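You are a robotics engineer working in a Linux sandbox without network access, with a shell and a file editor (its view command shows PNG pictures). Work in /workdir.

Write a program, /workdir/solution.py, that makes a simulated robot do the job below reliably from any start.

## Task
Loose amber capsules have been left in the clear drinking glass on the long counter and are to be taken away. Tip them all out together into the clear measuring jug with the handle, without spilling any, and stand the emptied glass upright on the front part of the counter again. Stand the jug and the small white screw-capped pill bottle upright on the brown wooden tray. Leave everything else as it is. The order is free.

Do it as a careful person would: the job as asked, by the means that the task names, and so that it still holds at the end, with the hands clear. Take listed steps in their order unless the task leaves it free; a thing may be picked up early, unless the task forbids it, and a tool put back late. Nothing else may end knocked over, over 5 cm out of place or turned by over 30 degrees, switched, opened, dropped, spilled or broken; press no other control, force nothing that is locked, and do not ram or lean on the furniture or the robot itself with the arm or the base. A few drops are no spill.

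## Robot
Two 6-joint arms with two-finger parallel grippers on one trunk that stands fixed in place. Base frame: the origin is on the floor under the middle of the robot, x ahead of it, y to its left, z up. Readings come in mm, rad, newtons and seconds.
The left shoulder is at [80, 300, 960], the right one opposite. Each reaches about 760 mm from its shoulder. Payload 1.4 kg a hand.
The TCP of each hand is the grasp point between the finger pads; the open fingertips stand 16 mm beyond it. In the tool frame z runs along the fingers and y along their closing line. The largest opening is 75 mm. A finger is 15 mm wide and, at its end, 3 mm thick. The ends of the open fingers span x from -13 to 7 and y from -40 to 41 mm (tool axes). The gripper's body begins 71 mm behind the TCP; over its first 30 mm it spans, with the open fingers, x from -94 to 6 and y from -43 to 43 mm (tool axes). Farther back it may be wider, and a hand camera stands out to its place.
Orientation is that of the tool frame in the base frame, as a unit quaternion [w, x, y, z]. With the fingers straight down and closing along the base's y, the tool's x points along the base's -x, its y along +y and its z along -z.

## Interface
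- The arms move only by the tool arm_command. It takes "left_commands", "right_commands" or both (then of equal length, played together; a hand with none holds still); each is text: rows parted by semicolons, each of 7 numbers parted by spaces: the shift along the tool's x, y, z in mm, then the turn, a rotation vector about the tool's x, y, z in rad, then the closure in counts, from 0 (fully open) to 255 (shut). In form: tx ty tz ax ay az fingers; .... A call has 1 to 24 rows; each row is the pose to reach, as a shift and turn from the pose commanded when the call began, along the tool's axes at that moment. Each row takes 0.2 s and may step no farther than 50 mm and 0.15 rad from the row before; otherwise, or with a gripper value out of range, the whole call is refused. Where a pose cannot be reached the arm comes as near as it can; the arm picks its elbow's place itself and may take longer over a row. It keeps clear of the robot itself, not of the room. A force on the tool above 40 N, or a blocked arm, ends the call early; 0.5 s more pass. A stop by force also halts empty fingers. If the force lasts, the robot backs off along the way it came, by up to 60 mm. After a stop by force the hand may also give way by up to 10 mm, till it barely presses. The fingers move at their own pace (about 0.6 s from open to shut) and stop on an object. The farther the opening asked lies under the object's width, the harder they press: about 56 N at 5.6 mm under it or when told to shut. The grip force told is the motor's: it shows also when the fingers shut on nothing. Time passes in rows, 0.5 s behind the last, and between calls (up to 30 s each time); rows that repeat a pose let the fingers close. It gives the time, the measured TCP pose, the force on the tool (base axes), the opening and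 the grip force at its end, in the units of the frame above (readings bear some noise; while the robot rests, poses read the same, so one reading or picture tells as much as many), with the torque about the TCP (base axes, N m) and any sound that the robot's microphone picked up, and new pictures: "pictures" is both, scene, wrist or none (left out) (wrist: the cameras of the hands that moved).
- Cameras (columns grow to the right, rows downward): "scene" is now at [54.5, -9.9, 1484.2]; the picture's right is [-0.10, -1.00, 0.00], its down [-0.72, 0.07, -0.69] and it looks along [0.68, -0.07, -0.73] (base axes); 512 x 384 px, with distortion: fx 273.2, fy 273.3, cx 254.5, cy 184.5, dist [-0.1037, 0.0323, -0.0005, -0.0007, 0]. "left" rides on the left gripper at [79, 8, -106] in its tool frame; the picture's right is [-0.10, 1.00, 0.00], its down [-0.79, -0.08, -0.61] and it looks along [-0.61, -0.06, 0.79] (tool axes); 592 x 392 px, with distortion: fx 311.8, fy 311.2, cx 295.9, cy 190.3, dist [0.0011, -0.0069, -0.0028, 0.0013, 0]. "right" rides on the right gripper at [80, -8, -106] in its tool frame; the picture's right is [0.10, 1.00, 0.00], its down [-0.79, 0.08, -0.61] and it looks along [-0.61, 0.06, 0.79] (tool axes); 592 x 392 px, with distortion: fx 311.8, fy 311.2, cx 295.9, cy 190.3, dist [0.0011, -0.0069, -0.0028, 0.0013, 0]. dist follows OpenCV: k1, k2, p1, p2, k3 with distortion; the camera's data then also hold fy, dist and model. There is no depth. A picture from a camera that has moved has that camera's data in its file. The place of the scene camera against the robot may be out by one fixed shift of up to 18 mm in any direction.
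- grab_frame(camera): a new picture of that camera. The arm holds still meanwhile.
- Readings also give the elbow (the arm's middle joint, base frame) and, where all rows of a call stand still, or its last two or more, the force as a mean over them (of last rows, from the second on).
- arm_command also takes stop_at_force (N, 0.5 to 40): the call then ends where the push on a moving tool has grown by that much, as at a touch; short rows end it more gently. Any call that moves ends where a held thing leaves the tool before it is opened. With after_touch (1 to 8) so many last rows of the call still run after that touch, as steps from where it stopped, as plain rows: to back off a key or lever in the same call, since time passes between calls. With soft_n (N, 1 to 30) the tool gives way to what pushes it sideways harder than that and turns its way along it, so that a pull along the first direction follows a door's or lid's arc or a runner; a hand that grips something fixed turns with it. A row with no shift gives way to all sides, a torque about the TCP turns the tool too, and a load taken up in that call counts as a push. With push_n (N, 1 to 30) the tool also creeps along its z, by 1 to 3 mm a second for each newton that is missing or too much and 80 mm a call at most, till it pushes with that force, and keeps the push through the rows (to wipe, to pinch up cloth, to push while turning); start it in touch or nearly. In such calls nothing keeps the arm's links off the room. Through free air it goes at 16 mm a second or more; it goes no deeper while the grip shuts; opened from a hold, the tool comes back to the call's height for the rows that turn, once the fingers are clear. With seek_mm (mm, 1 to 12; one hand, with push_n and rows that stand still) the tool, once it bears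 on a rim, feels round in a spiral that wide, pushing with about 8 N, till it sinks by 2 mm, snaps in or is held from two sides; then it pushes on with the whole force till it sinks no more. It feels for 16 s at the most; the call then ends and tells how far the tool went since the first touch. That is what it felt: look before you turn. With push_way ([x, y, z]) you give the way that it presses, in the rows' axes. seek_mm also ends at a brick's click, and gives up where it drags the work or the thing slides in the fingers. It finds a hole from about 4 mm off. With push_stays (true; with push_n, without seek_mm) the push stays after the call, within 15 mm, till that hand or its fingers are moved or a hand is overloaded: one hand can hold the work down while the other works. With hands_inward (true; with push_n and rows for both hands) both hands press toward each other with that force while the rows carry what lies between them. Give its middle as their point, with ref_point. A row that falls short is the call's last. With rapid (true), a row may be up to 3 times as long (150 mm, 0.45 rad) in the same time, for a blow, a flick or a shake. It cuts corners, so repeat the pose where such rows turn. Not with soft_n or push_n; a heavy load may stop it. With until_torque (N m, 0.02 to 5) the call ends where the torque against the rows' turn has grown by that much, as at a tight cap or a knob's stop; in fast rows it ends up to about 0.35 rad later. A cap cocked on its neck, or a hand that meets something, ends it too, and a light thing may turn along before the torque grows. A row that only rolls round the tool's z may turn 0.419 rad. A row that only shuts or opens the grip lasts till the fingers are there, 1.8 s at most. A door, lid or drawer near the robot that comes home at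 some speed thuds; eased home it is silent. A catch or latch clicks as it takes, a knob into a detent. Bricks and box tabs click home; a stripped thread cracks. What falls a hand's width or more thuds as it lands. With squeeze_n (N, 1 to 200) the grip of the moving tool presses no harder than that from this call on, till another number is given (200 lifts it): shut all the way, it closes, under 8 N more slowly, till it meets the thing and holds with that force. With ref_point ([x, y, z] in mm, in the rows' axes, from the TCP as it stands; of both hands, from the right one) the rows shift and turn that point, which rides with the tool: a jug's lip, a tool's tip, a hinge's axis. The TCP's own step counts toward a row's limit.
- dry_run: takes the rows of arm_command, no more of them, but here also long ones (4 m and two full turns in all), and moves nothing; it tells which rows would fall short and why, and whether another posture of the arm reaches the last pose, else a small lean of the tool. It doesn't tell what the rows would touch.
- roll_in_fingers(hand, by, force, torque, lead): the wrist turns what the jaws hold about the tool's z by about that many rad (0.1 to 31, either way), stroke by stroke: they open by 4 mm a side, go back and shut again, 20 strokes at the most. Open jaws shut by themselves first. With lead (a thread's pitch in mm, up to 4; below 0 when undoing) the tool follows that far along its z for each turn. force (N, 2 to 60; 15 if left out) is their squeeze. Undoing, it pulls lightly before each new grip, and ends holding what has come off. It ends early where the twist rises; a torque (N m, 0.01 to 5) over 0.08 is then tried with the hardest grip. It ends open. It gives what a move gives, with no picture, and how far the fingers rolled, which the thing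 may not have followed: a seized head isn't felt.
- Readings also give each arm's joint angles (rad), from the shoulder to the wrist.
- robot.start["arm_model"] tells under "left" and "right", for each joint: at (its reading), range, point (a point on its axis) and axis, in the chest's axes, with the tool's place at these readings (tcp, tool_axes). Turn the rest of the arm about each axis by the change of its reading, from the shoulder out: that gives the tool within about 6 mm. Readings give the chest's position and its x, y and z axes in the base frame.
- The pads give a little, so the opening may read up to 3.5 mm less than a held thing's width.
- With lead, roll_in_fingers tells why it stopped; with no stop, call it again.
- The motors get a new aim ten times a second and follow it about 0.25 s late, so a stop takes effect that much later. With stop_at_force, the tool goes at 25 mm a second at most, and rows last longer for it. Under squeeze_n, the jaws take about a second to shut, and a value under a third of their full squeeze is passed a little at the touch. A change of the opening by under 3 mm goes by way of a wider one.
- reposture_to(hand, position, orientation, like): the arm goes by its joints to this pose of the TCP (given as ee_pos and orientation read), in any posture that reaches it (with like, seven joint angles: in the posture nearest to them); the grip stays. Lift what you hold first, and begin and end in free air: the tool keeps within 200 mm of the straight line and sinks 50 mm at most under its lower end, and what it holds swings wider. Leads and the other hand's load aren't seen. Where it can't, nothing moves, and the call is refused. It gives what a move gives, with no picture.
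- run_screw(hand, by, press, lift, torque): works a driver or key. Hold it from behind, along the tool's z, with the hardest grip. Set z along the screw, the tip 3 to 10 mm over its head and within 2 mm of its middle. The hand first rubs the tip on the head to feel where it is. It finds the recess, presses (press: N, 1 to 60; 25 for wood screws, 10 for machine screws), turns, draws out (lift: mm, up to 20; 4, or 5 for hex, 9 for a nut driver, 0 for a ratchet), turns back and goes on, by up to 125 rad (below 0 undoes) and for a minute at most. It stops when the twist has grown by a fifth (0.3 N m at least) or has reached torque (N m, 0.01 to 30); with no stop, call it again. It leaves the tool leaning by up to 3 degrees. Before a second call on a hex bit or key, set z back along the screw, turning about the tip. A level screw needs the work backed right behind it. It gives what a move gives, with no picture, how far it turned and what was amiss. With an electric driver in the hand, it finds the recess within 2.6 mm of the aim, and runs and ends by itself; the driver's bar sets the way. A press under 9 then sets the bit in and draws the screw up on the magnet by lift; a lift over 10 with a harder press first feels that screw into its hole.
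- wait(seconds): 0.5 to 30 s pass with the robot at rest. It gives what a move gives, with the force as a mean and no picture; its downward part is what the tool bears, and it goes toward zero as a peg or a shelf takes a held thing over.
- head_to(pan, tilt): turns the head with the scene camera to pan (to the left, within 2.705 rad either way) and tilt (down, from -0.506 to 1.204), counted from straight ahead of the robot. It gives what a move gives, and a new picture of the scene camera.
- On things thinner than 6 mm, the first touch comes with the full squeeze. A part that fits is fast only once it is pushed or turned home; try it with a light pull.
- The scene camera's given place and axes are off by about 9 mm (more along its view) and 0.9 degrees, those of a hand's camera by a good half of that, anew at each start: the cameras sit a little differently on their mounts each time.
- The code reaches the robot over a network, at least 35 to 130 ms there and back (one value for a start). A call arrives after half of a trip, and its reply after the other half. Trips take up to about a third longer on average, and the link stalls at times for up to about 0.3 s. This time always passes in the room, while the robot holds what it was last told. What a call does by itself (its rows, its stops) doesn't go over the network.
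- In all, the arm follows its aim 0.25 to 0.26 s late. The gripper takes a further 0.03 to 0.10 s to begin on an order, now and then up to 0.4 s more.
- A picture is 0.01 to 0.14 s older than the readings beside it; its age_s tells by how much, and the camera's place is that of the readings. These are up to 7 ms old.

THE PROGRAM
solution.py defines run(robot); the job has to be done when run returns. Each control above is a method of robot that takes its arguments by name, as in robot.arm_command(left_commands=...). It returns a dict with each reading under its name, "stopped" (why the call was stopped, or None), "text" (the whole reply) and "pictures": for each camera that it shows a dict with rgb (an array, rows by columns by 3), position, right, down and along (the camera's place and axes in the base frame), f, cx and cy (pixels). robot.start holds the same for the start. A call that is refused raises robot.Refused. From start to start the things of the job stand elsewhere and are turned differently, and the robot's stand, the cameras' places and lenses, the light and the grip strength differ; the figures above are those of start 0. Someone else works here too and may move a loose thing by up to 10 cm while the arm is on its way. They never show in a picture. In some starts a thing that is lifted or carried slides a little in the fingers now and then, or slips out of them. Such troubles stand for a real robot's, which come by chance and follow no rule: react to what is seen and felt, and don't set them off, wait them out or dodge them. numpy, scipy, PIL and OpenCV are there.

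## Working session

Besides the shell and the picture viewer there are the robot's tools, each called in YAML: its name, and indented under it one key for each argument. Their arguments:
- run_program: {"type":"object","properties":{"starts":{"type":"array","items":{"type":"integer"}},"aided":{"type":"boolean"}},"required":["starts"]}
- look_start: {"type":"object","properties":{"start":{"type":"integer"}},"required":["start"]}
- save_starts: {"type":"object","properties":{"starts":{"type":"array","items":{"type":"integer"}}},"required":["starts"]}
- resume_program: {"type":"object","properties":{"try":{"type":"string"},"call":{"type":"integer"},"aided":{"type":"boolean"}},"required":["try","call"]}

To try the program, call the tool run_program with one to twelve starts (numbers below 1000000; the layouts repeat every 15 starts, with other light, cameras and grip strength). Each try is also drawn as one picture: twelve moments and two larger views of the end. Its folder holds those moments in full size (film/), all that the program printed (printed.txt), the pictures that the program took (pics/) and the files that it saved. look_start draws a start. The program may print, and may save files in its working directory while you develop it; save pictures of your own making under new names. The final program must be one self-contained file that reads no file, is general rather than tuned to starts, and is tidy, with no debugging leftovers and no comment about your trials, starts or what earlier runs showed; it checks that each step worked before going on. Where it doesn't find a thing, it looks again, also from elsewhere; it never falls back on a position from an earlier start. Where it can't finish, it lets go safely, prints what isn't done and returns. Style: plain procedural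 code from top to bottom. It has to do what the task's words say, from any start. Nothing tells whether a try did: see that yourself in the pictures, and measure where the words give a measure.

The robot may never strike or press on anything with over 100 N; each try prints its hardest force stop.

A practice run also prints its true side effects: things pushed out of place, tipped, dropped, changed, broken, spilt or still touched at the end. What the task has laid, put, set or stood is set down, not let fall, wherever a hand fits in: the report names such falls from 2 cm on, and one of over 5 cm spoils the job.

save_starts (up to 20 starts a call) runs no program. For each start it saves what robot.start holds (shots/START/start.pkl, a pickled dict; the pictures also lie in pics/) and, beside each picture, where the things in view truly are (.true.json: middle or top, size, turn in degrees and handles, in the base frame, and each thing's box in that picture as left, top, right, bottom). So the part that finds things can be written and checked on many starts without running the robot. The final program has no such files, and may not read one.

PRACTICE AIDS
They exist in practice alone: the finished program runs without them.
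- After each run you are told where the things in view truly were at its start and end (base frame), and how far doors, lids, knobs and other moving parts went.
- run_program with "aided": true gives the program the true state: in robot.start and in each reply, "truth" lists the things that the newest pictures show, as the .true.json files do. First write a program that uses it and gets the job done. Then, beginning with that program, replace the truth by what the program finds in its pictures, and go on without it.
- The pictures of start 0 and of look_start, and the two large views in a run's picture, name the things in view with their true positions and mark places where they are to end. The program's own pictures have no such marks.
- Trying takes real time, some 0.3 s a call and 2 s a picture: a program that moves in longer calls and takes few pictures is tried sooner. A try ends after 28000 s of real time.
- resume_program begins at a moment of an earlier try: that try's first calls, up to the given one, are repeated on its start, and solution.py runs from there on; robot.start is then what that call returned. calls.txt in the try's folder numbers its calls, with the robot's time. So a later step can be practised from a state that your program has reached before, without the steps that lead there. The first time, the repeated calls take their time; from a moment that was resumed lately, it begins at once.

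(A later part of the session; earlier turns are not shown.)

View /workdir/tmp/z.png

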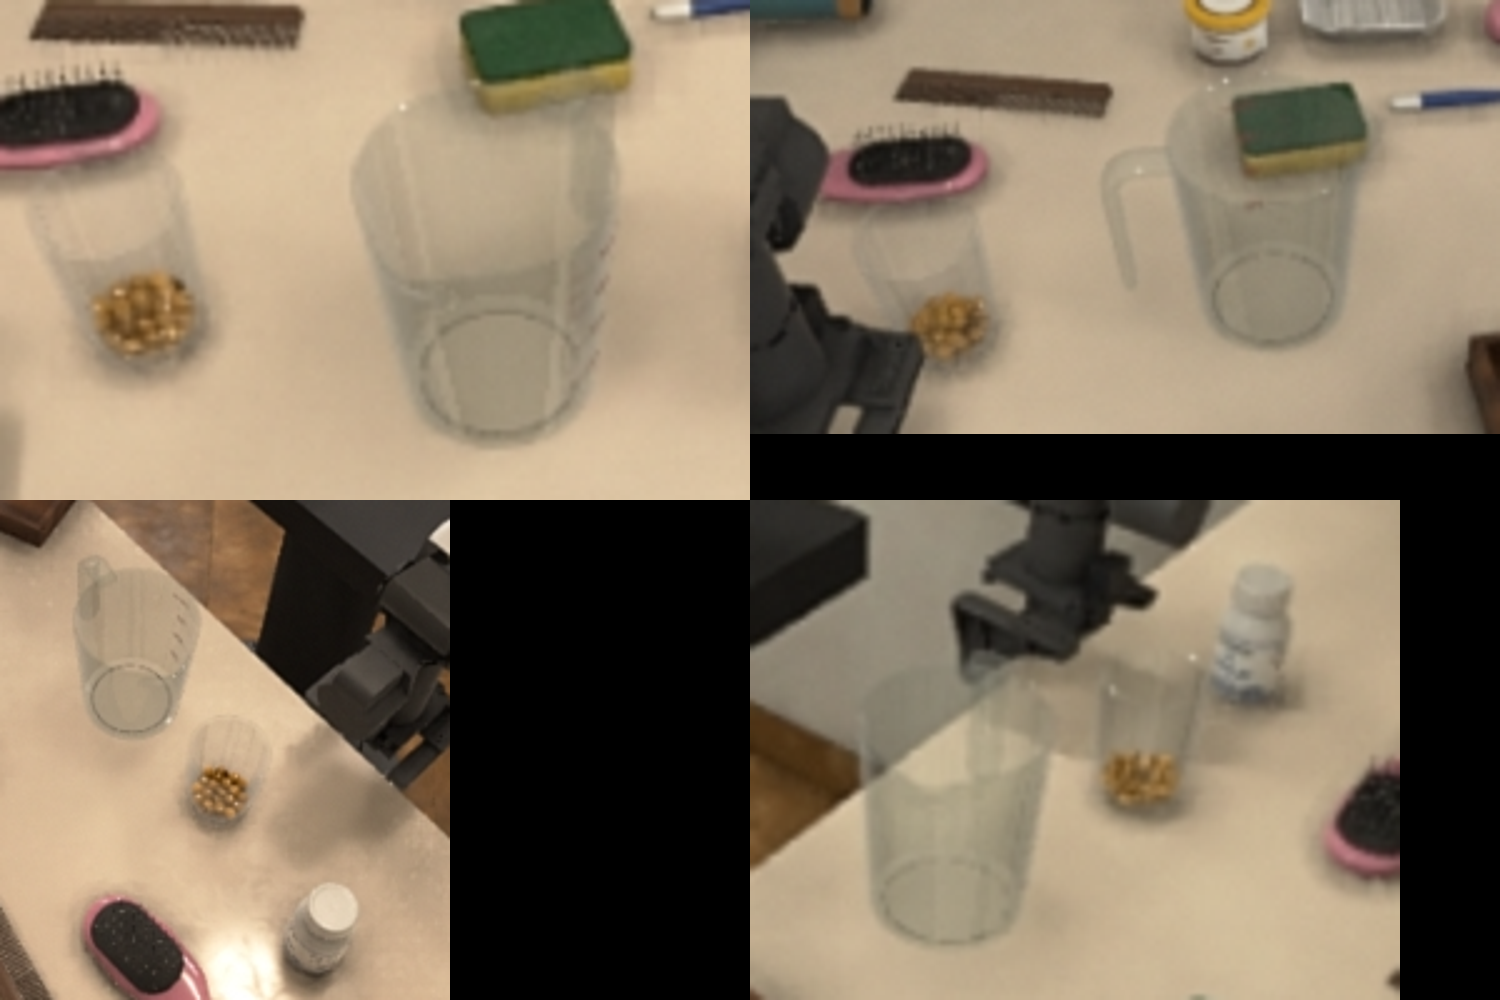

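```bash
cd /workdir; mkdir -p dev; cat > dev/kin.py <<'EOF'
import numpy as np, pickle
from scipy.spatial.transform import Rotation as Rot
J=[0,1,3,4,5,6]
def rot(v): return Rot.from_rotvec(v).as_matrix()
def axrot(a,t):
    x,y,z=a;c,s=np.cos(t),np.sin(t);C=1-c
    return np.array([[c+x*x*C,x*y*C-z*s,x*z*C+y*s],[y*x*C+z*s,c+y*y*C,y*z*C-x*s],[z*x*C-y*s,z*y*C+x*s,c+z*z*C]])
def model(start,hand):
    m=start['arm_model'][hand]; ch=np.array(start['chest position'])
    ax=np.array(m['axis'])[J]; ax/=np.linalg.norm(ax,axis=1)[:,None]
    R=Rot.from_matrix(np.array(m['tool_axes']).T).as_matrix()
    return dict(at=np.array(m['at'])[J],lim=np.array(m['range'])[J],pt=np.array(m['point'])[J]+ch,ax=ax,p=np.array(m['tcp'])+ch,R=R)
def fk(m,q):
    R=np.eye(3);t=np.zeros(3);pts=[];axs=[]
    for i in range(6):
        pts.append(R@m['pt'][i]+t);axs.append(R@m['ax'][i])
        r=axrot(m['ax'][i],q[i]-m['at'][i])
        t=t+R@(m['pt'][i]-r@m['pt'][i]);R=R@r
    return R@m['p']+t,R@m['R'],np.array(pts),np.array(axs)
def ik(m,p,R,q0=None,it=60):
    q=(m['at'] if q0 is None else np.array(q0)).copy()
    for _ in range(it):
        pp,RR,pts,axs=fk(m,q)
        e=np.r_[p-pp,200*Rot.from_matrix(R@RR.T).as_rotvec()]
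        if np.linalg.norm(e)<0.05:break
        Jm=np.vstack([np.cross(axs,pp-pts).T,200*axs.T])
        d=np.linalg.solve(Jm.T@Jm+25*np.eye(6),Jm.T@e)
        d*=min(1,0.5/np.abs(d).max())
        q=np.clip(q+d,m['lim'][:,0],m['lim'][:,1])
    return q,np.linalg.norm(e)
def tool(yaw,pitch,roll=0):
    "pitch: below level (deg); yaw: heading (deg); camera underneath at roll 0"
    y,p=np.radians([yaw,pitch])
    z=np.array([np.cos(p)*np.cos(y),np.cos(p)*np.sin(y),-np.sin(p)])
    yy=np.array([-np.sin(y),np.cos(y),0])
    return np.column_stack([np.cross(yy,z),yy,z])@rot([0,0,np.radians(roll)])
EOF
cat > dev/t1.py <<'EOF'
from kin import *
np.set_printoptions(precision=2,suppress=True,linewidth=150)
s=pickle.load(open('../shots/0/start.pkl','rb'))
m=model(s,'left')
print(m['lim'])
p,R,pts,axs=fk(m,np.array([0,0,np.pi/2,0,np.pi/2,0]))
print(p,R,pts,axs,sep='\n')
for z in (900,950,1050,1150,1250):
  for pitch in (90,75,60,45,30,15,0):
    ok=[r for r in range(100,800,20) if ik(m,np.array([60+r,300,z]),tool(0,pitch))[1]<1]
    print(z,pitch,ok[:1],ok[-1:])
EOF
cd dev; python3 t1.py
```

```text
[[-2.58  3.02]
 [-1.54  2.06]
 [ 0.03  3.05]
 [-1.54  1.54]
 [ 0.03  3.11]
 [-2.06  2.06]]
[ 565.3   300.05 1239.95]
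[[ 0.  0.  1.]
 [-0.  1. -0.]
 [-1. -0.  0.]]
[[  60.    300.1   919.  ]
 [  80.    300.06  959.9 ]
 [  80.02  300.11 1223.92]
 [ 325.02  300.08 1283.89]
 [ 399.01  300.1  1323.37]
 [ 434.33  300.09 1283.92]]
[[ 0.  0. -1.]
 [ 0.  1.  0.]
 [ 0.  1.  0.]
 [ 0.  1. -0.]
 [-0.  0.  1.]
 [-1.  0. -0.]]
900 90 [100] [440]
900 75 [100] [520]
900 60 [100] [580]
900 45 [120] [640]
900 30 [180] [700]
900 15 [320] [740]
900 0 [480] [760]
950 90 [100] [400]
950 75 [100] [500]
950 60 [100] [560]
950 45 [100] [640]
950 30 [160] [700]
950 15 [220] [740]
950 0 [340] [760]
1050 90 [] []
1050 75 [120] [400]
1050 60 [100] [500]
1050 45 [100] [580]
1050 30 [100] [660]
1050 15 [160] [720]
1050 0 [220] [740]
1150 90 [] []
1150 75 [] []
1150 60 [220] [360]
1150 45 [120] [480]
1150 30 [100] [580]
1150 15 [100] [660]
1150 0 [120] [720]
1250 90 [] []
1250 75 [] []
1250 60 [] []
1250 45 [] []
1250 30 [140] [460]
1250 15 [100] [560]
1250 0 [100] [640]
```

```bash
cd /workdir; cat > dev/t2.py <<'EOF'
from kin import *
np.set_printoptions(precision=2,suppress=True,linewidth=150)
s=pickle.load(open('../shots/0/start.pkl','rb'))
for s in [pickle.load(open(f'../shots/{i}/start.pkl','rb')) for i in range(6)]:
  for h in ('left','right'):
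    p=np.array(s[h+'_ee_pos']);w,x,y,z=s[h+'_orientation'];R=Rot.from_quat([x,y,z,w]).as_matrix()
    c=s['pictures'][h];Rc=np.column_stack([c['right'],c['down'],c['along']])
    print(h,R.T@(c['position']-p),(R.T@Rc).T.ravel())
EOF
cd dev; python3 t2.py
cat > /workdir/dev/mv.py <<'EOF'
import numpy as np, pickle
from kin import *
def pose(r,h):
    w,x,y,z=r[h+'_orientation'];return np.array(r[h+'_ee_pos'],float),Rot.from_quat([x,y,z,w]).as_matrix()
def quat(R):
    x,y,z,w=Rot.from_matrix(R).as_quat();return [float(w),float(x),float(y),float(z)]
def rows(p0,R0,p1,R1,g,step=30,astep=0.1):
    d=R0.T@(p1-p0);a=Rot.from_matrix(R0.T@R1).as_rotvec()
    n=int(max(1,np.ceil(np.linalg.norm(d)/step),np.ceil(np.linalg.norm(a)/astep)))
    n=min(n,24)
    return ';'.join(' '.join(f'{v:.4f}' for v in np.r_[d*k/n,a*k/n])+f' {int(g)}' for k in range(1,n+1))
def move(robot,r,h,p,R,g=0,step=30,astep=0.1,**kw):
    p0,R0=pose(r,h)
    return robot.arm_command(**{h+'_commands':rows(p0,R0,np.array(p,float),R,g,step,astep)},**kw)
EOF
cat > /workdir/solution.py <<'EOF'
import sys, os, pickle
import numpy as np
sys.path.insert(0,'/workdir/dev')
def run(robot):
    print(os.getcwd(), os.listdir('.'), os.path.exists('/workdir/dev/kin.py'))
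    print([a for a in dir(robot) if not a.startswith('_')])
    from mv import move,pose,tool,quat
    r=robot.start
    log=[]
    def go(h,p,R,pics='wrist',g=0):
        nonlocal r
        r=move(robot,r,h,p,R,g,pictures=pics)
        print(h,p,'->',r[h+'_ee_pos'],r['stopped'],r[h+'_wrist_force'])
        log.append(r)
    go('left',[280,300,1000],tool(0,85),'none')
    print(r['text'])
    go('left',[280,300,1100],tool(0,70))
    go('right',[280,-300,1000],tool(0,85),'none')
    go('right',[280,-300,1100],tool(0,70))
    go('right',[280,-150,1100],tool(30,70))
    go('left',[330,200,1100],tool(-25,68),'both')
    go('left',[430,220,1080],tool(-12,62))
    go('left',[460,100,1100],tool(-30,55))
    go('right',[380,-200,1100],tool(0,20),'none')
    go('left',[380,100,1100],tool(-70,45),'both')
    pickle.dump(log,open('log.pkl','wb'))
EOF
```

```text
left [  79.42    7.7  -106.46] [-0.1   1.    0.   -0.79 -0.08 -0.61 -0.61 -0.06  0.79]
right [  80.19   -7.86 -107.1 ] [ 0.1   1.    0.   -0.79  0.08 -0.61 -0.61  0.06  0.79]
left [  79.35    7.35 -106.38] [-0.1   1.    0.   -0.79 -0.08 -0.61 -0.61 -0.06  0.79]
right [  79.59   -7.24 -106.61] [ 0.1   1.    0.   -0.79  0.08 -0.61 -0.61  0.06  0.79]
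left [  79.09    7.9  -106.66] [-0.1   1.    0.   -0.79 -0.08 -0.61 -0.61 -0.06  0.79]
right [  79.89   -7.64 -107.12] [ 0.1   1.    0.   -0.79  0.08 -0.61 -0.61  0.06  0.79]
left [  79.64    8.09 -106.42] [-0.1   1.    0.   -0.79 -0.08 -0.61 -0.61 -0.06  0.79]
right [  79.21   -8.18 -107.01] [ 0.1   1.   -0.   -0.79  0.08 -0.61 -0.61  0.06  0.79]
left [  79.67    8.24 -106.26] [-0.1   1.    0.   -0.79 -0.08 -0.61 -0.61 -0.06  0.79]
right [  79.17   -8.01 -107.52] [ 0.1   1.   -0.   -0.79  0.08 -0.61 -0.61  0.06  0.79]
left [  79.71    7.15 -106.35] [-0.1   1.   -0.   -0.79 -0.08 -0.61 -0.61 -0.06  0.79]
right [  79.8    -7.34 -107.26] [ 0.1   1.    0.   -0.79  0.08 -0.61 -0.61  0.06  0.79]
```

run_program:
  starts: [0]
  aided: true

```text
start 0: the program ran to its end; ended at 17 s after 10 calls; force stops 0; side effects: none; picture: runs/002_start0/film.png
truly, at the start (base frame, mm): tooth glass middle [540.0, 190.0, 910.0], turned -90.0 degrees; measuring jug middle [557.0, 21.0, 932.0], turned -107.0 degrees; counter front top [540.0, 90.0, 860.0], turned -90.0 degrees; wooden tray middle [503.0, -324.0, 877.0], turned -80.0 degrees; pill bottle middle [452.0, 252.0, 908.0], turned -124.0 degrees; lid middle [452.0, 252.0, 950.0], turned -124.0 degrees; hairbrush middle [711.0, 320.0, 880.0], turned -85.0 degrees; right counter door middle [440.0, -315.0, 477.0], turned to 0.0 degrees (shut 0.0, open 100.0); face cloth middle [740.0, -367.0, 871.0]; counter top drawer middle [650.0, 90.0, 698.0], slid to 0.0 (shut 0.0, open 430.0)
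truly, at the end (base frame, mm): tooth glass middle [540.0, 190.0, 910.0], turned -90.0 degrees; measuring jug middle [557.0, 21.0, 932.0], turned -107.0 degrees; counter front top [540.0, 90.0, 860.0], turned -90.0 degrees; wooden tray middle [503.0, -324.0, 877.0], turned -80.0 degrees; pill bottle middle [452.0, 252.0, 908.0], turned -124.0 degrees; lid middle [452.0, 252.0, 950.0], turned -124.0 degrees; hairbrush middle [711.0, 320.0, 880.0], turned -85.0 degrees; sponge middle [750.0, -30.0, 876.0]
truly, parts that move: right counter door turns from 0 (shut) to 100 (open) degrees: 0 at the start, 0 to 0 on the way, 0 at the end; counter top drawer slides from 0 (shut) to 430 (open) mm: 0 at the start, 0 to 0 on the way, 0 at the end
/workdir/runs/002_start0 ['.link', 'solution.py', 'printed.txt', 'pics'] True
['Refused', 'start']
left [280, 300, 1000] -> [278.3, 302.4, 996.6] None [1.2, 0.8, -2.7]
time_s: 1.7
left_ee_pos: [278.3, 302.4, 996.6]
left_orientation: [0.037, -0.001, 0.999, 0.003]
left_wrist_force: [1.2, 0.8, -2.7]
left_moment: [0.03, -0.04, -0.05]
left_opening: 74.8
left_grasp_force: 0.1
left_joint angles: [-0.007, -0.103, 0.0, 1.847, 1.325, 1.576, -0.003]
left_elbow: [50.6, 300.9, 1221.9]
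right_ee_pos: [306.1, -302.6, 884.4]
right_orientation: [0.001, 0.0, 1.0, -0.004]
right_wrist_force: [-0.5, 0.2, 0.0]
right_moment: [-0.02, 0.0, -0.01]
right_opening: 74.9
right_grasp_force: 0.0
right_joint angles: [-0.003, 0.14, 0.0, 2.066, 0.935, 1.58, -0.003]
right_elbow: [115.8, -301.0, 1223.9]
left joints allow a turn about the tool's z of: [2.094, -2.094]
chest position: [-0.0, 0.1, 959.9]
chest axes: [[1.0, 0.0, 0.0], [0.0, 1.0, 0.0], [0.0, 0.0, 1.0]]
head pan, tilt: [-0.099, 0.815]
left [280, 300, 1100] -> [282.5, 299.5, 1101.2] None [1.0, 1.8, -2.2]
right [280, -300, 1000] -> [279.8, -300.4, 996.2] None [0.4, -0.1, -2.5]
right [280, -300, 1100] -> [278.7, -300.3, 1100.9] None [0.7, 0.2, -3.8]
right [280, -150, 1100] -> [276.9, -151.4, 1100.6] None [-2.9, -3.4, -5.4]
left [330, 200, 1100] -> [326.3, 200.4, 1102.1] None [-2.2, 2.9, -2.2]
left [430, 220, 1080] -> [429.0, 216.1, 1079.8] None [-7.3, -0.3, -6.3]
left [460, 100, 1100] -> [465.9, 101.4, 1100.8] None [5.5, -3.0, 4.6]
right [380, -200, 1100] -> [382.6, -196.4, 1102.6] None [1.7, 2.3, 2.9]
left [380, 100, 1100] -> [381.6, 98.1, 1098.9] None [1.4, -1.0, 0.6]
```

```bash
cd /workdir; ls runs/002_start0 runs/002_start0/*/; cat runs/002_start0/calls.txt; cat > dev/mont.py <<'EOF'
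import sys
from PIL import Image, ImageDraw
def mont(files,out,cols=2,k=1.0):
    ims=[Image.open(f).convert('RGB') for f in files]
    w=int(max(i.width for i in ims)*k);h=int(max(i.height for i in ims)*k)
    M=Image.new('RGB',(w*cols,h*((len(ims)+cols-1)//cols)))
    for n,(f,i) in enumerate(zip(files,ims)):
        i=i.resize((int(i.width*k),int(i.height*k)),Image.BICUBIC)
        ImageDraw.Draw(i).text((3,3),f.split('/')[-1],fill=(255,0,0))
        M.paste(i,(w*(n%cols),h*(n//cols)))
    M.save(out)
if __name__=='__main__':
    mont(sys.argv[3:],'/workdir/tmp/m.png',int(sys.argv[1]),float(sys.argv[2]))
EOF
python3 dev/mont.py 3 1 $(ls runs/002_start0/pics/*.png | grep -v 000_)
```

```text
runs/002_start0:
calls.txt
film
film.png
log.pkl
pics
printed.txt
solution.py

runs/002_start0/film/:
00_0s.png
01_0s.png
02_6s.png
03_6s.png
04_9s.png
05_9s.png
06_15s.png
07_15s.png
08_17s.png
09_17s.png
10_17s.png
11_17s.png

runs/002_start0/pics/:
000_left.json
000_left.png
000_right.json
000_right.png
000_scene.json
000_scene.png
002_left.json
002_left.png
004_right.json
004_right.png
006_right.json
006_right.png
007_left.json
007_left.png
007_scene.json
007_scene.png
008_left.json
008_left.png
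009_left.json
009_left.png
012_left.json
012_left.png
012_scene.json
012_scene.png
1 1.7 s arm_command
2 3.0 s arm_command
3 4.4 s arm_command
4 5.8 s arm_command
5 7.6 s arm_command
6 9.1 s arm_command
7 10.5 s arm_command
8 12.2 s arm_command
9 15.0 s arm_command
10 17.2 s arm_command
```

View /workdir/tmp/m.png

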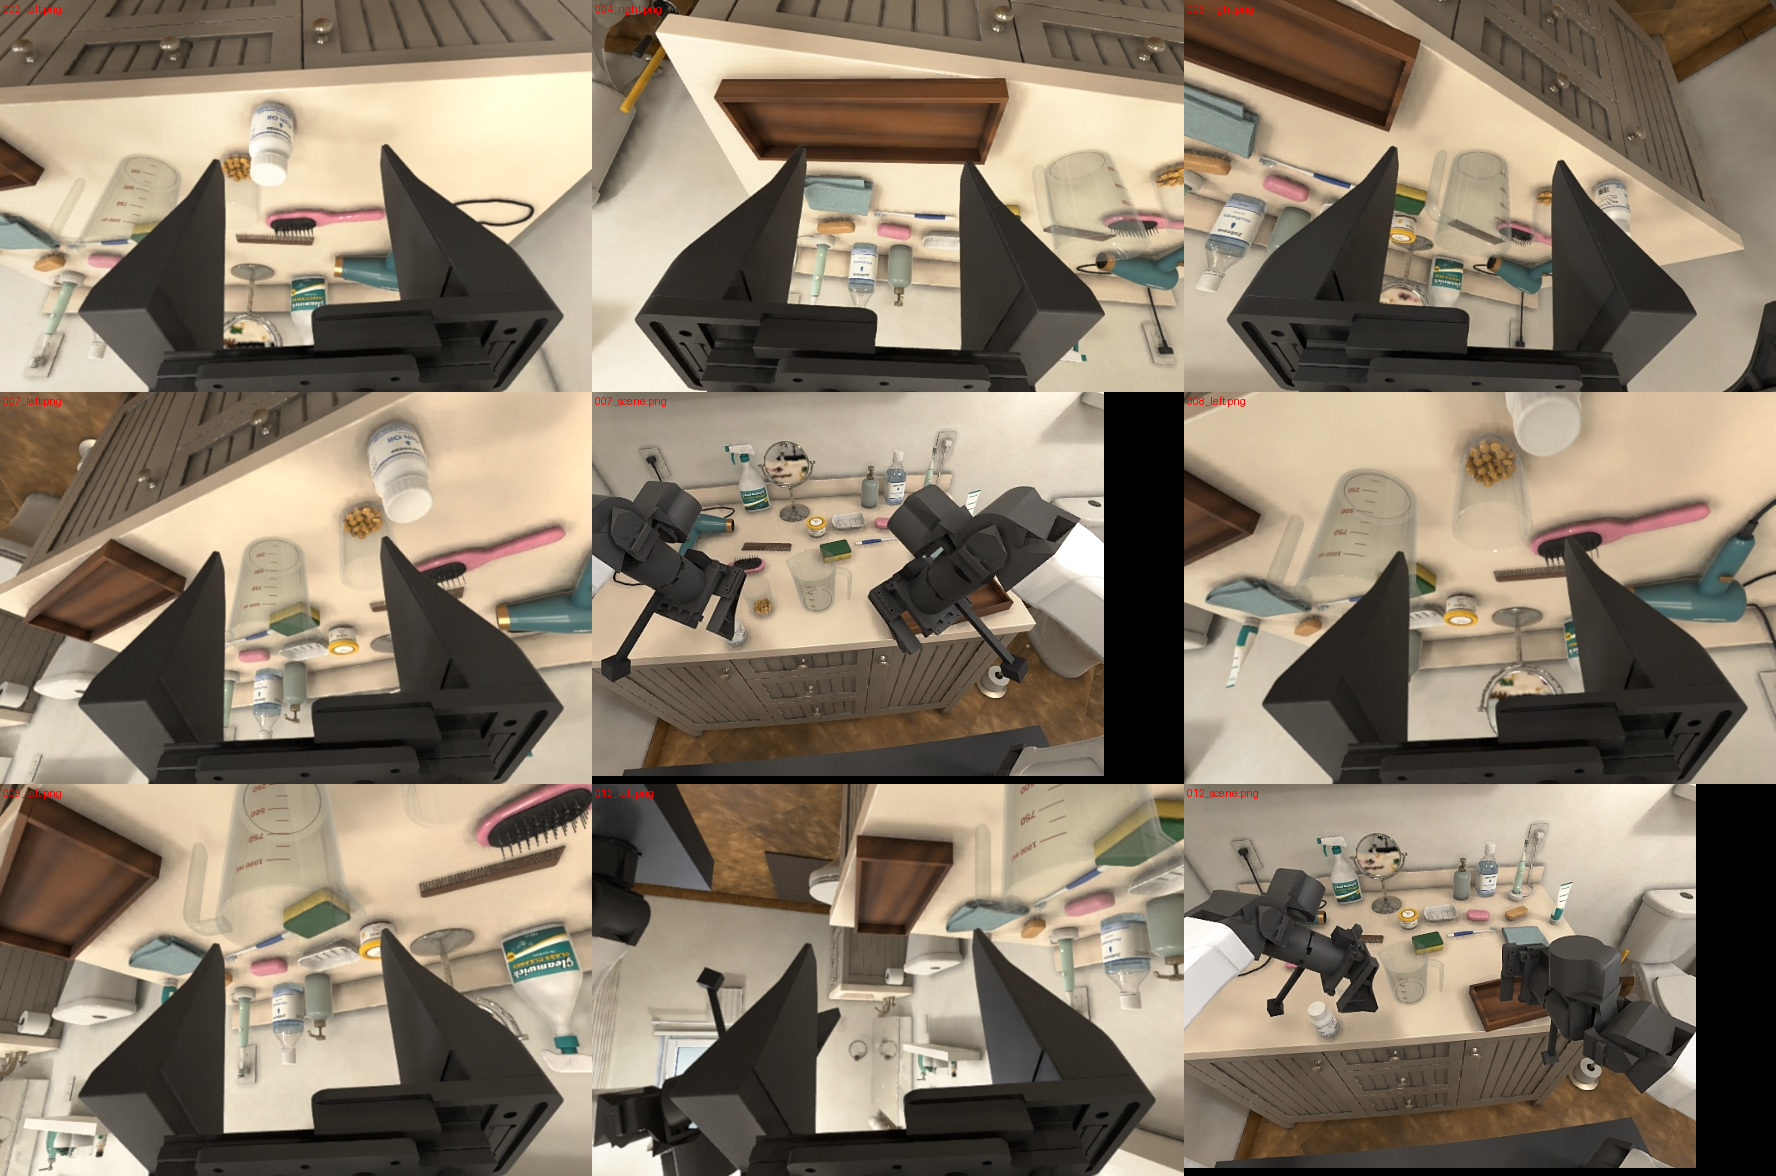

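```bash
cd /workdir; cat >> dev/mv.py <<'EOF'

CAMP={'left':np.array([79.4,7.8,-106.4]),'right':np.array([79.6,-7.8,-107.0])}
def camR(start,h):
    p,R=pose(start,h);c=start['pictures'][h]
    return Rot.from_matrix(R.T@np.column_stack([c['right'],c['down'],c['along']])).as_matrix()
def lookat(start,h,cam,target,up=14,rolls=(0,15,-15,30,-30,45,-45,60,-60,80,-80,100,-100),q0=None):
    "tool pose with the camera at cam and the target `up` degrees above the picture's middle"
    m=model(start,h);Rc=camR(start,h)
    d=np.array(target,float)-cam;d/=np.linalg.norm(d)
    rt=np.cross([0,0,1],d);rt/=np.linalg.norm(rt)
    B=np.column_stack([rt,np.cross(d,rt),d])
    for ro in rolls:
        W=B@rot([0,0,np.radians(ro)])@rot([-np.radians(up),0,0])
        R=W@Rc.T;p=cam-R@CAMP[h]
        q,e=ik(m,p,R,q0)
        if e<1 and (np.minimum(q-m['lim'][:,0],m['lim'][:,1]-q)>0.03).all():return p,R,q
    return None
EOF
cat > solution.py <<'EOF'
import sys, os, pickle
import numpy as np
sys.path.insert(0,'/workdir/dev')
def run(robot):
    from mv import move,pose,tool,quat,lookat
    r=robot.start
    log=[]
    def go(h,p,R,pics='wrist',g=0):
        nonlocal r
        for k in range(2):
            p0,R0=pose(r,h)
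            if k and np.linalg.norm(p0-p)<15: break
            r=move(robot,r,h,p,R,g,step=45,astep=0.14,pictures='none')
        print(h,np.round(p),'->',r[h+'_ee_pos'],r['stopped'],r[h+'_wrist_force'])
    def shot(c):
        x=robot.grab_frame(camera=c);log.append((c,x,r))
    go('left',[280,300,1000],tool(0,85))
    go('right',[280,-300,1000],tool(0,85))
    go('left',[280,300,1130],tool(0,60))
    go('right',[330,-250,1150],tool(0,40))
    a=lookat(robot.start,'left',np.array([330,260,1200.]),[330,-100,1150],up=12)
    go('left',a[0],a[1])
    for p,R,g in [([420,-30,1130],tool(0,30),0),([420,-30,1130],tool(0,30,90),0),([420,-30,1130],tool(0,30,-90),0),([420,-30,1130],tool(0,30,-90),170),([380,20,1150],tool(90,20),170),([380,20,1150],tool(90,20),0),([380,20,1150],tool(45,20),0)]:
        go('right',p,R,g=g);shot('left')
    shot('scene')
    print(log[0][1].keys())
    pickle.dump(log,open('log.pkl','wb'))
EOF
cd dev; python3 -c "
from mv import *
s=pickle.load(open('../shots/0/start.pkl','rb'))
print(lookat(s,'left',np.array([330,260,1200.]),[330,-100,1150],up=12))
m=model(s,'right')
for p,R,g in [([420,-30,1130],tool(0,30),0),([420,-30,1130],tool(0,30,90),0),([420,-30,1130],tool(0,30,-90),0),([420,-30,1130],tool(0,30,-90),170),([380,20,1150],tool(90,20),170),([380,20,1150],tool(90,20),0),([380,20,1150],tool(45,20),0)]: print(ik(m,np.array(p),R))
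"
```

```text
(array([ 317.36667126,  127.67846135, 1204.19158866]), array([[ 0.36237022,  0.9061545 ,  0.2181097 ],
       [ 0.54142445, -0.01417702, -0.84062987],
       [-0.7586484 ,  0.42270915, -0.49575153]]), array([ 0.26847095, -0.20289812,  1.34097843,  1.28521566,  0.71869062,
       -1.21929269]))
(array([0.84824666, 0.17023232, 1.31903362, 0.79930984, 2.27797413,
       0.51583832]), np.float64(0.00011480829221601011))
(array([ 0.80818058, -0.05232097,  1.71635045,  0.60297998,  2.24750476,
        2.05283898]), np.float64(0.00024324151911330117))
(array([ 0.96829105,  0.23647733,  1.37744656,  0.75162318,  2.36541677,
       -0.94230352]), np.float64(0.0002777114158174456))
(array([ 0.96829105,  0.23647733,  1.37744656,  0.75162318,  2.36541677,
       -0.94230352]), np.float64(0.0002777114158174456))
(array([ 0.50906234,  0.17373783,  1.34551854,  0.69310636,  0.60852618,
       -0.54993242]), np.float64(0.0007094268275575403))
(array([ 0.50906234,  0.17373783,  1.34551854,  0.69310636,  0.60852618,
       -0.54993242]), np.float64(0.0007094268275575403))
(array([ 7.85081747e-01, -9.63153130e-02,  1.70442237e+00,  3.11813882e-01,
        1.57058118e+00, -2.01945060e-04]), np.float64(0.000173035107902433))
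```

```bash
cd /workdir; sed -i 's/np.array(\[330,260,1200.\]),\[330,-100,1150\]/np.array([340,330,1200.]),[350,-30,1140]/; s/\[380,20,1150\]/[380,0,1150]/g' solution.py; cd dev;  python3 -c "
from mv import *
s=pickle.load(open('../shots/0/start.pkl','rb'))
print(lookat(s,'left',np.array([340,330,1200.]),[350,-30,1140],up=12))"
```

```text
(array([ 325.67576828,  197.82729804, 1196.6305428 ]), array([[ 0.54852649,  0.76782888,  0.33099471],
       [ 0.55717575, -0.04049929, -0.82940641],
       [-0.62343714,  0.63937361, -0.45003057]]), array([-0.0596718 , -0.29189196,  1.4713641 ,  1.40397094,  0.5591677 ,
       -1.73400083]))
```

run_program:
  starts: [0]
  aided: true

```text
start 0: the program ran to its end; ended at 27 s after 20 calls; force stops 0; side effects: none; picture: runs/003_start0/film.png
truly, at the start (base frame, mm): tooth glass middle [540.0, 190.0, 910.0], turned -90.0 degrees; measuring jug middle [557.0, 21.0, 932.0], turned -107.0 degrees; counter front top [540.0, 90.0, 860.0], turned -90.0 degrees; wooden tray middle [503.0, -324.0, 877.0], turned -80.0 degrees; pill bottle middle [452.0, 252.0, 908.0], turned -124.0 degrees; lid middle [452.0, 252.0, 950.0], turned -124.0 degrees; hairbrush middle [711.0, 320.0, 880.0], turned -85.0 degrees; right counter door middle [440.0, -315.0, 477.0], turned to 0.0 degrees (shut 0.0, open 100.0); face cloth middle [740.0, -367.0, 871.0]; counter top drawer middle [650.0, 90.0, 698.0], slid to 0.0 (shut 0.0, open 430.0)
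truly, at the end (base frame, mm): tooth glass middle [540.0, 190.0, 910.0], turned -90.0 degrees; measuring jug middle [557.0, 21.0, 932.0], turned -107.0 degrees; counter front top [540.0, 90.0, 860.0], turned -90.0 degrees; wooden tray middle [503.0, -324.0, 877.0], turned -80.0 degrees; pill bottle middle [452.0, 252.0, 908.0], turned -124.0 degrees; lid middle [452.0, 252.0, 950.0], turned -124.0 degrees
truly, parts that move: right counter door turns from 0 (shut) to 100 (open) degrees: 0 at the start, 0 to 0 on the way, 0 at the end; counter top drawer slides from 0 (shut) to 430 (open) mm: 0 at the start, 0 to 0 on the way, 0 at the end
left [ 280  300 1000] -> [279.0, 301.4, 995.3] None [0.5, 1.0, -2.2]
right [ 280 -300 1000] -> [279.6, -301.7, 997.1] None [-0.6, -0.4, -3.0]
left [ 280  300 1130] -> [280.6, 300.4, 1131.9] None [0.3, 0.8, -3.2]
right [ 330 -250 1150] -> [327.6, -250.4, 1148.2] None [-1.8, -1.6, -5.3]
left [ 326.  198. 1197.] -> [323.1, 197.4, 1197.3] None [-0.3, -1.4, -1.4]
right [ 420  -30 1130] -> [421.2, -33.2, 1135.7] None [-3.5, -6.5, -5.6]
right [ 420  -30 1130] -> [424.2, -26.0, 1127.5] None [2.8, 2.2, 2.4]
right [ 420  -30 1130] -> [420.3, -29.6, 1127.5] None [4.5, 5.8, 2.8]
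right [ 420  -30 1130] -> [419.0, -30.1, 1130.2] None [0.4, -1.8, -2.3]
right [ 380    0 1150] -> [377.1, -0.7, 1157.9] None [-0.8, 0.4, 0.2]
right [ 380    0 1150] -> [379.9, 0.1, 1150.5] None [-1.2, 0.1, 0.9]
right [ 380    0 1150] -> [382.6, 1.2, 1144.0] None [3.3, 2.2, 2.1]
dict_keys(['stopped', 'text', 'taken', 'truth', 'pictures'])
```

```bash
cd /workdir; python3 dev/mont.py 3 1 $(ls runs/003_start0/pics/*.png | grep -v 000_); python3 -c "
import pickle
l=pickle.load(open('runs/003_start0/log.pkl','rb'))
print(l[0][1]['text'],l[0][1]['taken'])"
```

```text
taken 
```

View /workdir/tmp/m.png

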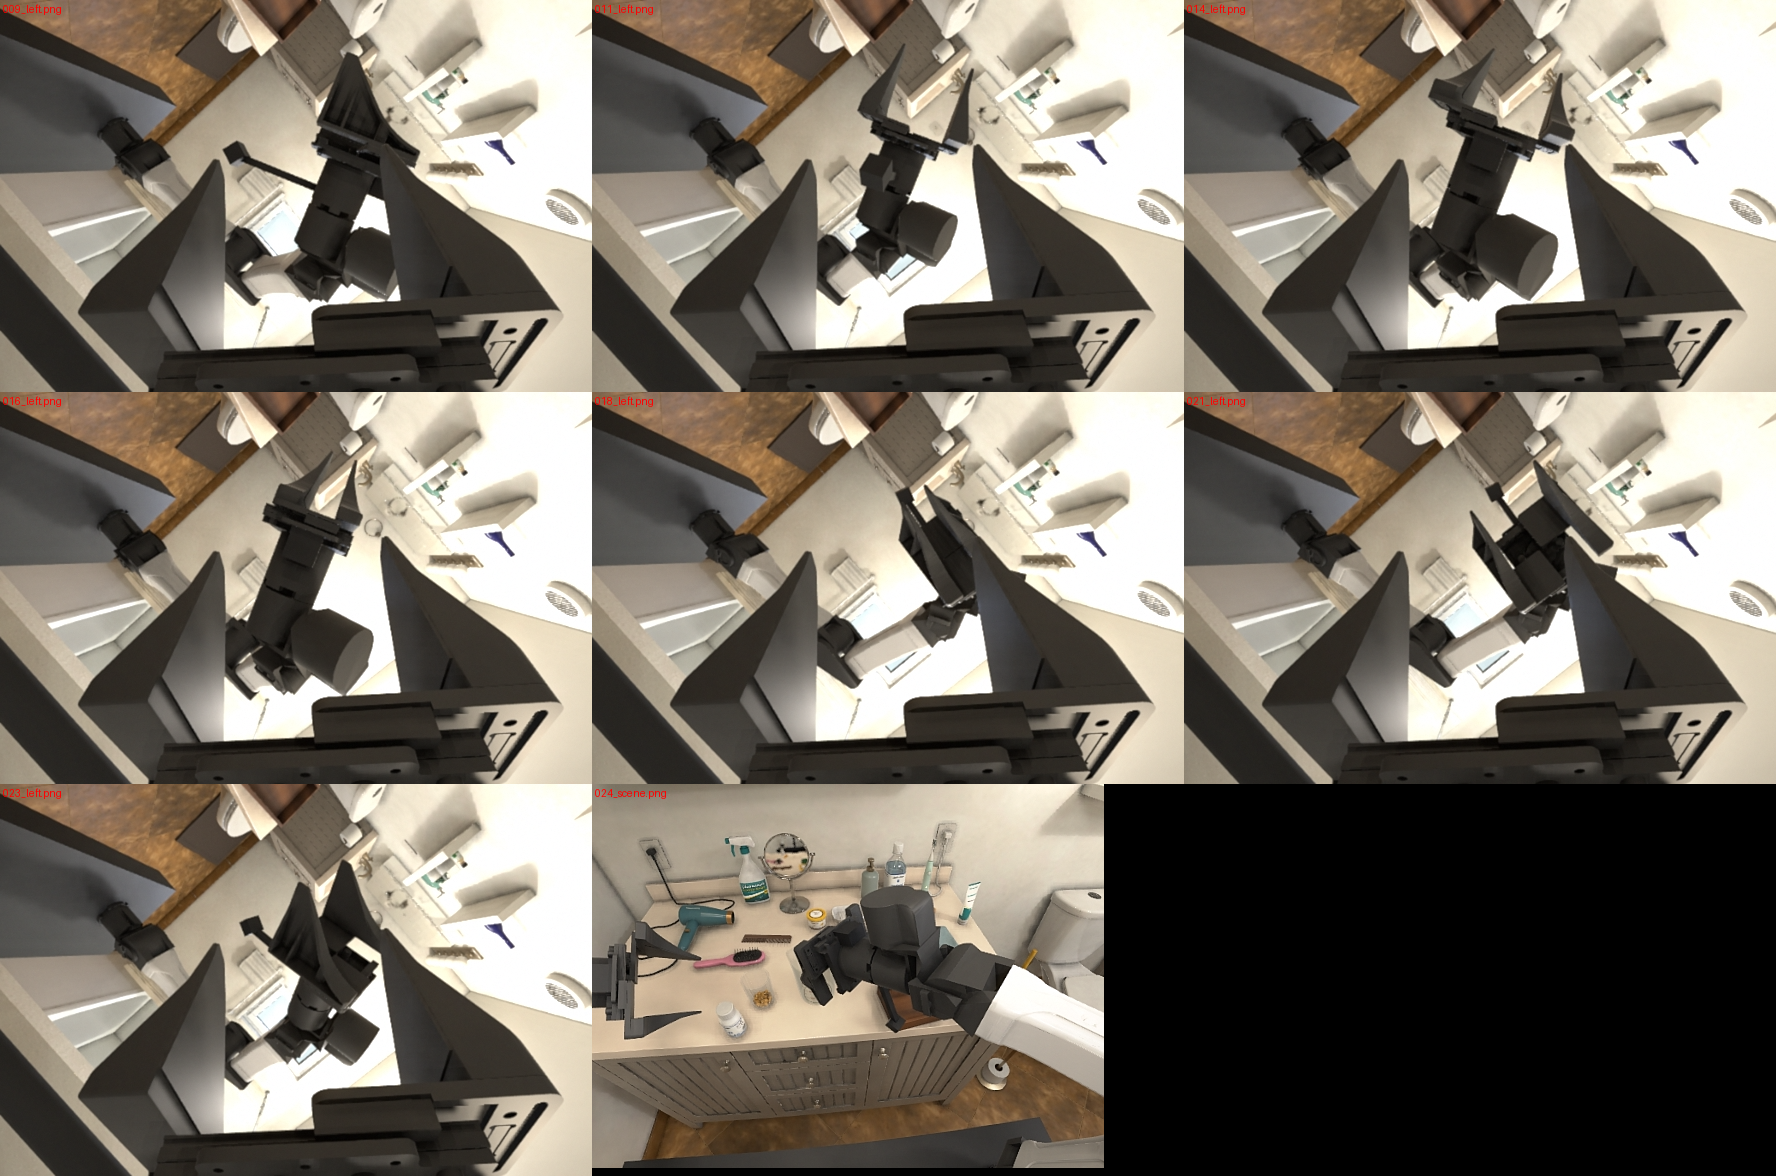

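```bash
cd /workdir; cat > dev/cam.py <<'EOF'
import numpy as np, cv2
from scipy.spatial.transform import Rotation as Rot
def cam(pic):
    R=Rot.from_matrix(np.column_stack([pic['right'],pic['down'],pic['along']])).as_matrix()
    return np.array(pic['position'],float),R
def proj(pic,P,c=None,R=None):
    if c is None:c,R=cam(pic)
    Q=(np.asarray(P,float)-c)@R
    z=np.maximum(Q[...,2],1e-3)
    x=Q[...,0]/z;y=Q[...,1]/z;k1,k2,p1,p2,k3=pic['dist']
    r2=x*x+y*y;f=1+k1*r2+k2*r2*r2
    u=x*f+2*p1*x*y+p2*(r2+2*x*x);v=y*f+p1*(r2+2*y*y)+2*p2*x*y
    return np.stack([u*pic['f']+pic['cx'],v*pic['fy']+pic['cy']],-1)
def rays(pic,uv):
    K=np.array([[pic['f'],0,pic['cx']],[0,pic['fy'],pic['cy']],[0,0,1]])
    n=cv2.undistortPoints(np.asarray(uv,float).reshape(-1,1,2),K,np.array(pic['dist'],float)).reshape(-1,2)
    return np.c_[n,np.ones(len(n))]
EOF
cat > dev/t3.py <<'EOF'
from mv import *
from cam import *
l=pickle.load(open('../runs/003_start0/log.pkl','rb'))
out=[]
for i,ax,off in ((0,0,1),(1,1,0),(2,1,0)):
    c,x,r=l[i];pic=x['pictures']['left'];p,R=pose(r,'right')
    cc=R.T@(pic['position']-p);print(cc)
    a,z=np.meshgrid(np.arange(-120,120,0.4),np.arange(60,-260,-0.4),indexing='xy')
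    P=np.zeros(a.shape+(3,));P[...,ax]=a;P[...,2]=z;P[...,off]=np.sign(cc[1])*38 if ax==0 else (0 if i==1 else -30)
    uv=proj(pic,P@R.T+p).astype(np.float32)
    im=cv2.remap(pic['rgb'],uv[...,0],uv[...,1],cv2.INTER_CUBIC)
    im=(255*(im/255.)**0.5).astype(np.uint8)
    for v in range(-120,120,20):
        cv2.line(im,(int((v+120)/.4),0),(int((v+120)/.4),800),(255,0,0) if v==0 else (0,160,255),1);cv2.putText(im,str(v),(int((v+120)/.4),12),0,.35,(255,0,0))
    for v in range(60,-260,-20):
        cv2.line(im,(0,int((60-v)/.4)),(600,int((60-v)/.4)),(255,0,0) if v==0 else (0,160,255),1);cv2.putText(im,str(v),(0,int((60-v)/.4)),0,.35,(255,0,0))
    out.append(im)
cv2.imwrite('../tmp/m.png',np.hstack(out)[...,::-1])
EOF
cd dev; python3 t3.py
```

```text
[ -16.66834622  361.91863748 -108.09605025]
[ 355.29512805   20.92467186 -112.98163609]
[-359.49836139  -21.82931661 -108.31873844]
```

View /workdir/tmp/m.png

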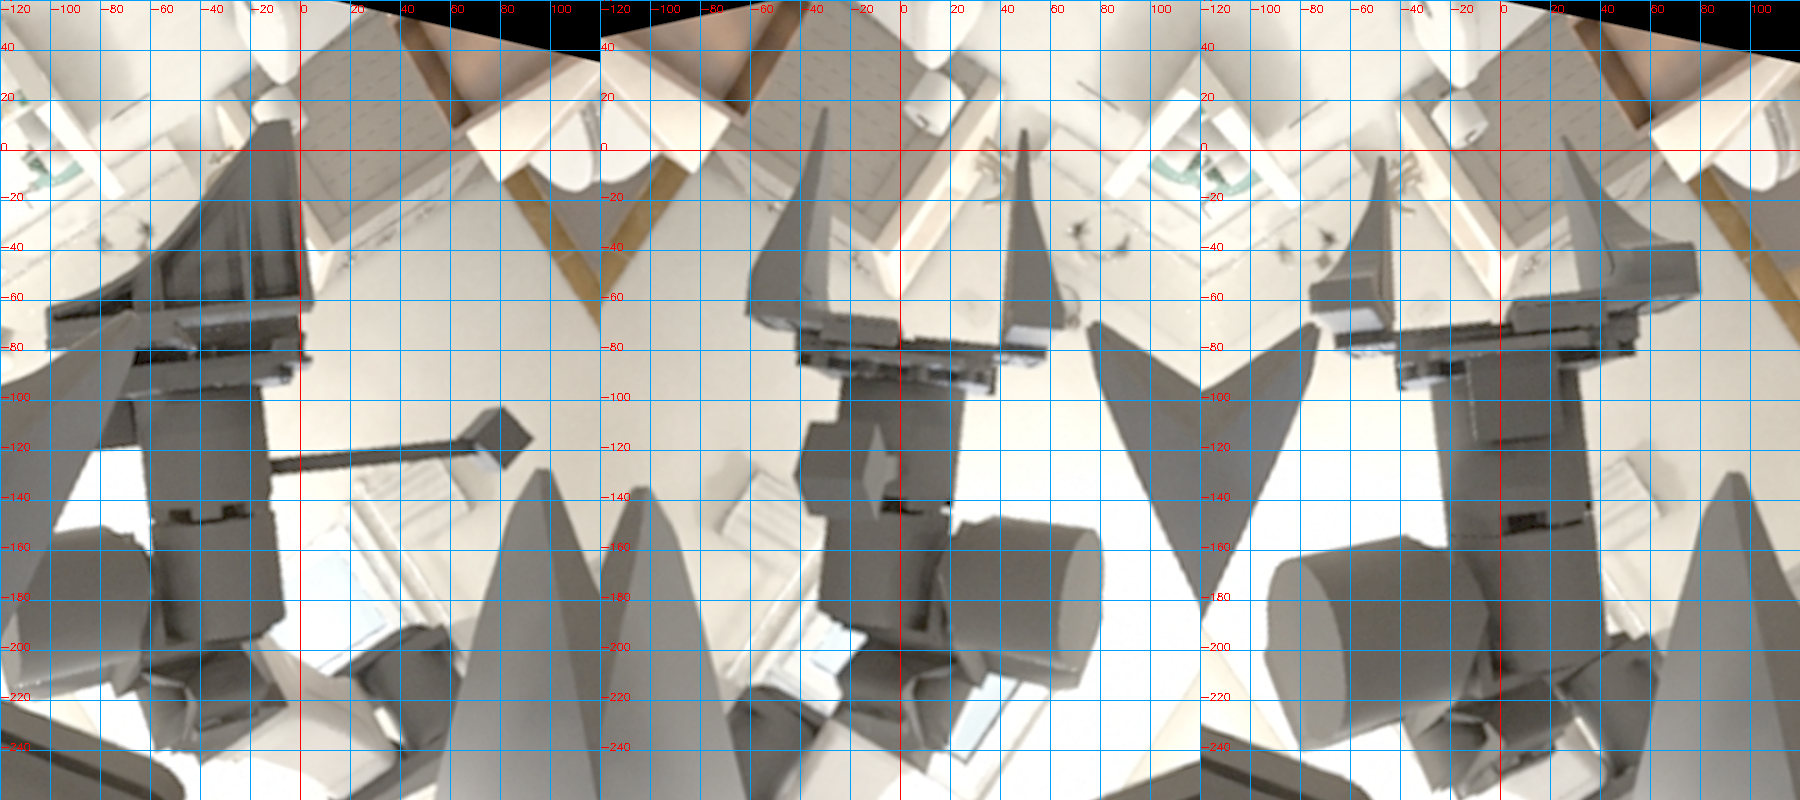

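```bash
cd /workdir
cat > solution.py <<'EOF'
import sys, os, pickle
import numpy as np
sys.path.insert(0,'/workdir/dev')
def run(robot):
    from mv import move,pose,tool,quat,lookat,model,ik,fk,Rot
    r=robot.start
    log=[]
    rng=np.random.default_rng(1)
    G=np.array([[0,45,16],[0,-45,16],[-94,60,-65],[-94,-60,-65],[0,60,-65],[0,-60,-65],[100,0,-112],[-44,0,-200]])
    def go(h,p,R,pics='wrist',g=0):
        nonlocal r
        r=move(robot,r,h,p,R,g,step=45,astep=0.12,pictures=pics)
        if pics!='none': log.append((h,r))
        if r['stopped']:print(h,np.round(p),'->',r[h+'_ee_pos'],r['stopped'],r[h+'_wrist_force'])
    for h,sg in (('left',1),('right',-1)):
        go(h,[280,300*sg,1000],tool(0,85),'none')
        go(h,[300,300*sg,1130],tool(0,60),'none')
    for h,sg in (('left',1),('right',-1)):
        m=model(robot.start,h);n=0
        while n<30:
            cam=np.array([rng.uniform(150,480),sg*rng.uniform(-20,480),rng.uniform(1080,1330)])
            tg=np.array([rng.uniform(520,800),rng.uniform(-330,330),900])
            a=lookat(robot.start,h,cam,tg,up=rng.uniform(0,18),rolls=(rng.normal()*30,))
            if a is None: continue
            p,R,q=a
            if p[1]*sg<-50: continue
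            p0,R0=pose(r,h);rv=Rot.from_matrix(R0.T@R).as_rotvec()
            if np.linalg.norm(rv)>1.6: continue
            ok=True;qq=np.array(r[h+'_joint angles'])[[0,1,3,4,5,6]]
            for t in np.linspace(0,1,8):
                Rt=R0@Rot.from_rotvec(rv*t).as_matrix();pt=p0+(p-p0)*t
                qq,e=ik(m,pt,Rt,qq)
                if e>1 or (G@Rt.T+pt)[:,2].min()<1045: ok=False;break
            if not ok: continue
            go(h,p,R);n+=1
        go(h,[300,330*sg,1130],tool(0,60))
    log.append(('scene',robot.grab_frame(camera='scene')))
    pickle.dump((robot.start,log),open('log.pkl','wb'))
EOF
```

```text
(no output)
```

run_program:
  starts: [0,6,9]
  aided: true

```text
start 0: the simulator could not run this start; take another

start 6: the simulator could not run this start; take another

start 9: the program ran to its end; ended at 144 s after 67 calls; force stops 0; side effects: none; picture: runs/004_start9/film.png
truly, at the start (base frame, mm): tooth glass middle [507.0, 245.0, 910.0], turned -171.0 degrees; measuring jug middle [497.0, 90.0, 932.0], turned -101.0 degrees; counter front top [490.0, 140.0, 860.0], turned -90.0 degrees; wooden tray middle [460.0, -307.0, 877.0], turned -68.0 degrees; pill bottle middle [539.0, 404.0, 908.0], turned 41.0 degrees; lid middle [539.0, 404.0, 950.0], turned 41.0 degrees; hairbrush middle [661.0, 370.0, 880.0], turned -85.0 degrees; counter top drawer middle [600.0, 140.0, 698.0], slid to 0.0 (shut 0.0, open 430.0); face cloth middle [690.0, -317.0, 871.0]; right counter door middle [390.0, -265.0, 477.0], turned to 0.0 degrees (shut 0.0, open 100.0)
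truly, at the end (base frame, mm): tooth glass middle [507.0, 245.0, 910.0], turned -171.0 degrees; measuring jug middle [497.0, 90.0, 932.0], turned -101.0 degrees; counter front top [490.0, 140.0, 860.0], turned -90.0 degrees; wooden tray middle [460.0, -307.0, 877.0], turned -68.0 degrees; pill bottle middle [539.0, 404.0, 908.0], turned 41.0 degrees; lid middle [539.0, 404.0, 950.0], turned 41.0 degrees; hairbrush middle [661.0, 370.0, 880.0], turned -85.0 degrees
truly, parts that move: counter top drawer slides from 0 (shut) to 430 (open) mm: 0 at the start, 0 to 0 on the way, 0 at the end; right counter door turns from 0 (shut) to 100 (open) degrees: 0 at the start, 0 to 0 on the way, 0 at the end; hair dryer switch slides from 0 (shut) to 14 (open) mm: -0 at the start, -0 to -0 on the way, -0 at the end
```

```bash
cd /workdir; ls runs runs/*/ | head -60; df -h . | tail -1; du -sh runs/*; python3 dev/mont.py 4 0.75 $(ls runs/004_start9/pics/*.png | grep -v 000_ | awk 'NR%4==1')
```

```text
runs:
002_start0
003_start0
004_start0
004_start6
004_start9

runs/002_start0/:
calls.txt
film
film.png
log.pkl
pics
printed.txt
solution.py

runs/003_start0/:
calls.txt
film
film.png
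log.pkl
pics
printed.txt
solution.py

runs/004_start0/:
pics
printed.txt
solution.py

runs/004_start6/:
pics
printed.txt
solution.py

runs/004_start9/:
calls.txt
film
film.png
log.pkl
pics
printed.txt
solution.py
/dev/vda        252G  1.5G   80G   2% /
14M	runs/002_start0
13M	runs/003_start0
3.7M	runs/004_start0
3.4M	runs/004_start6
68M	runs/004_start9
```

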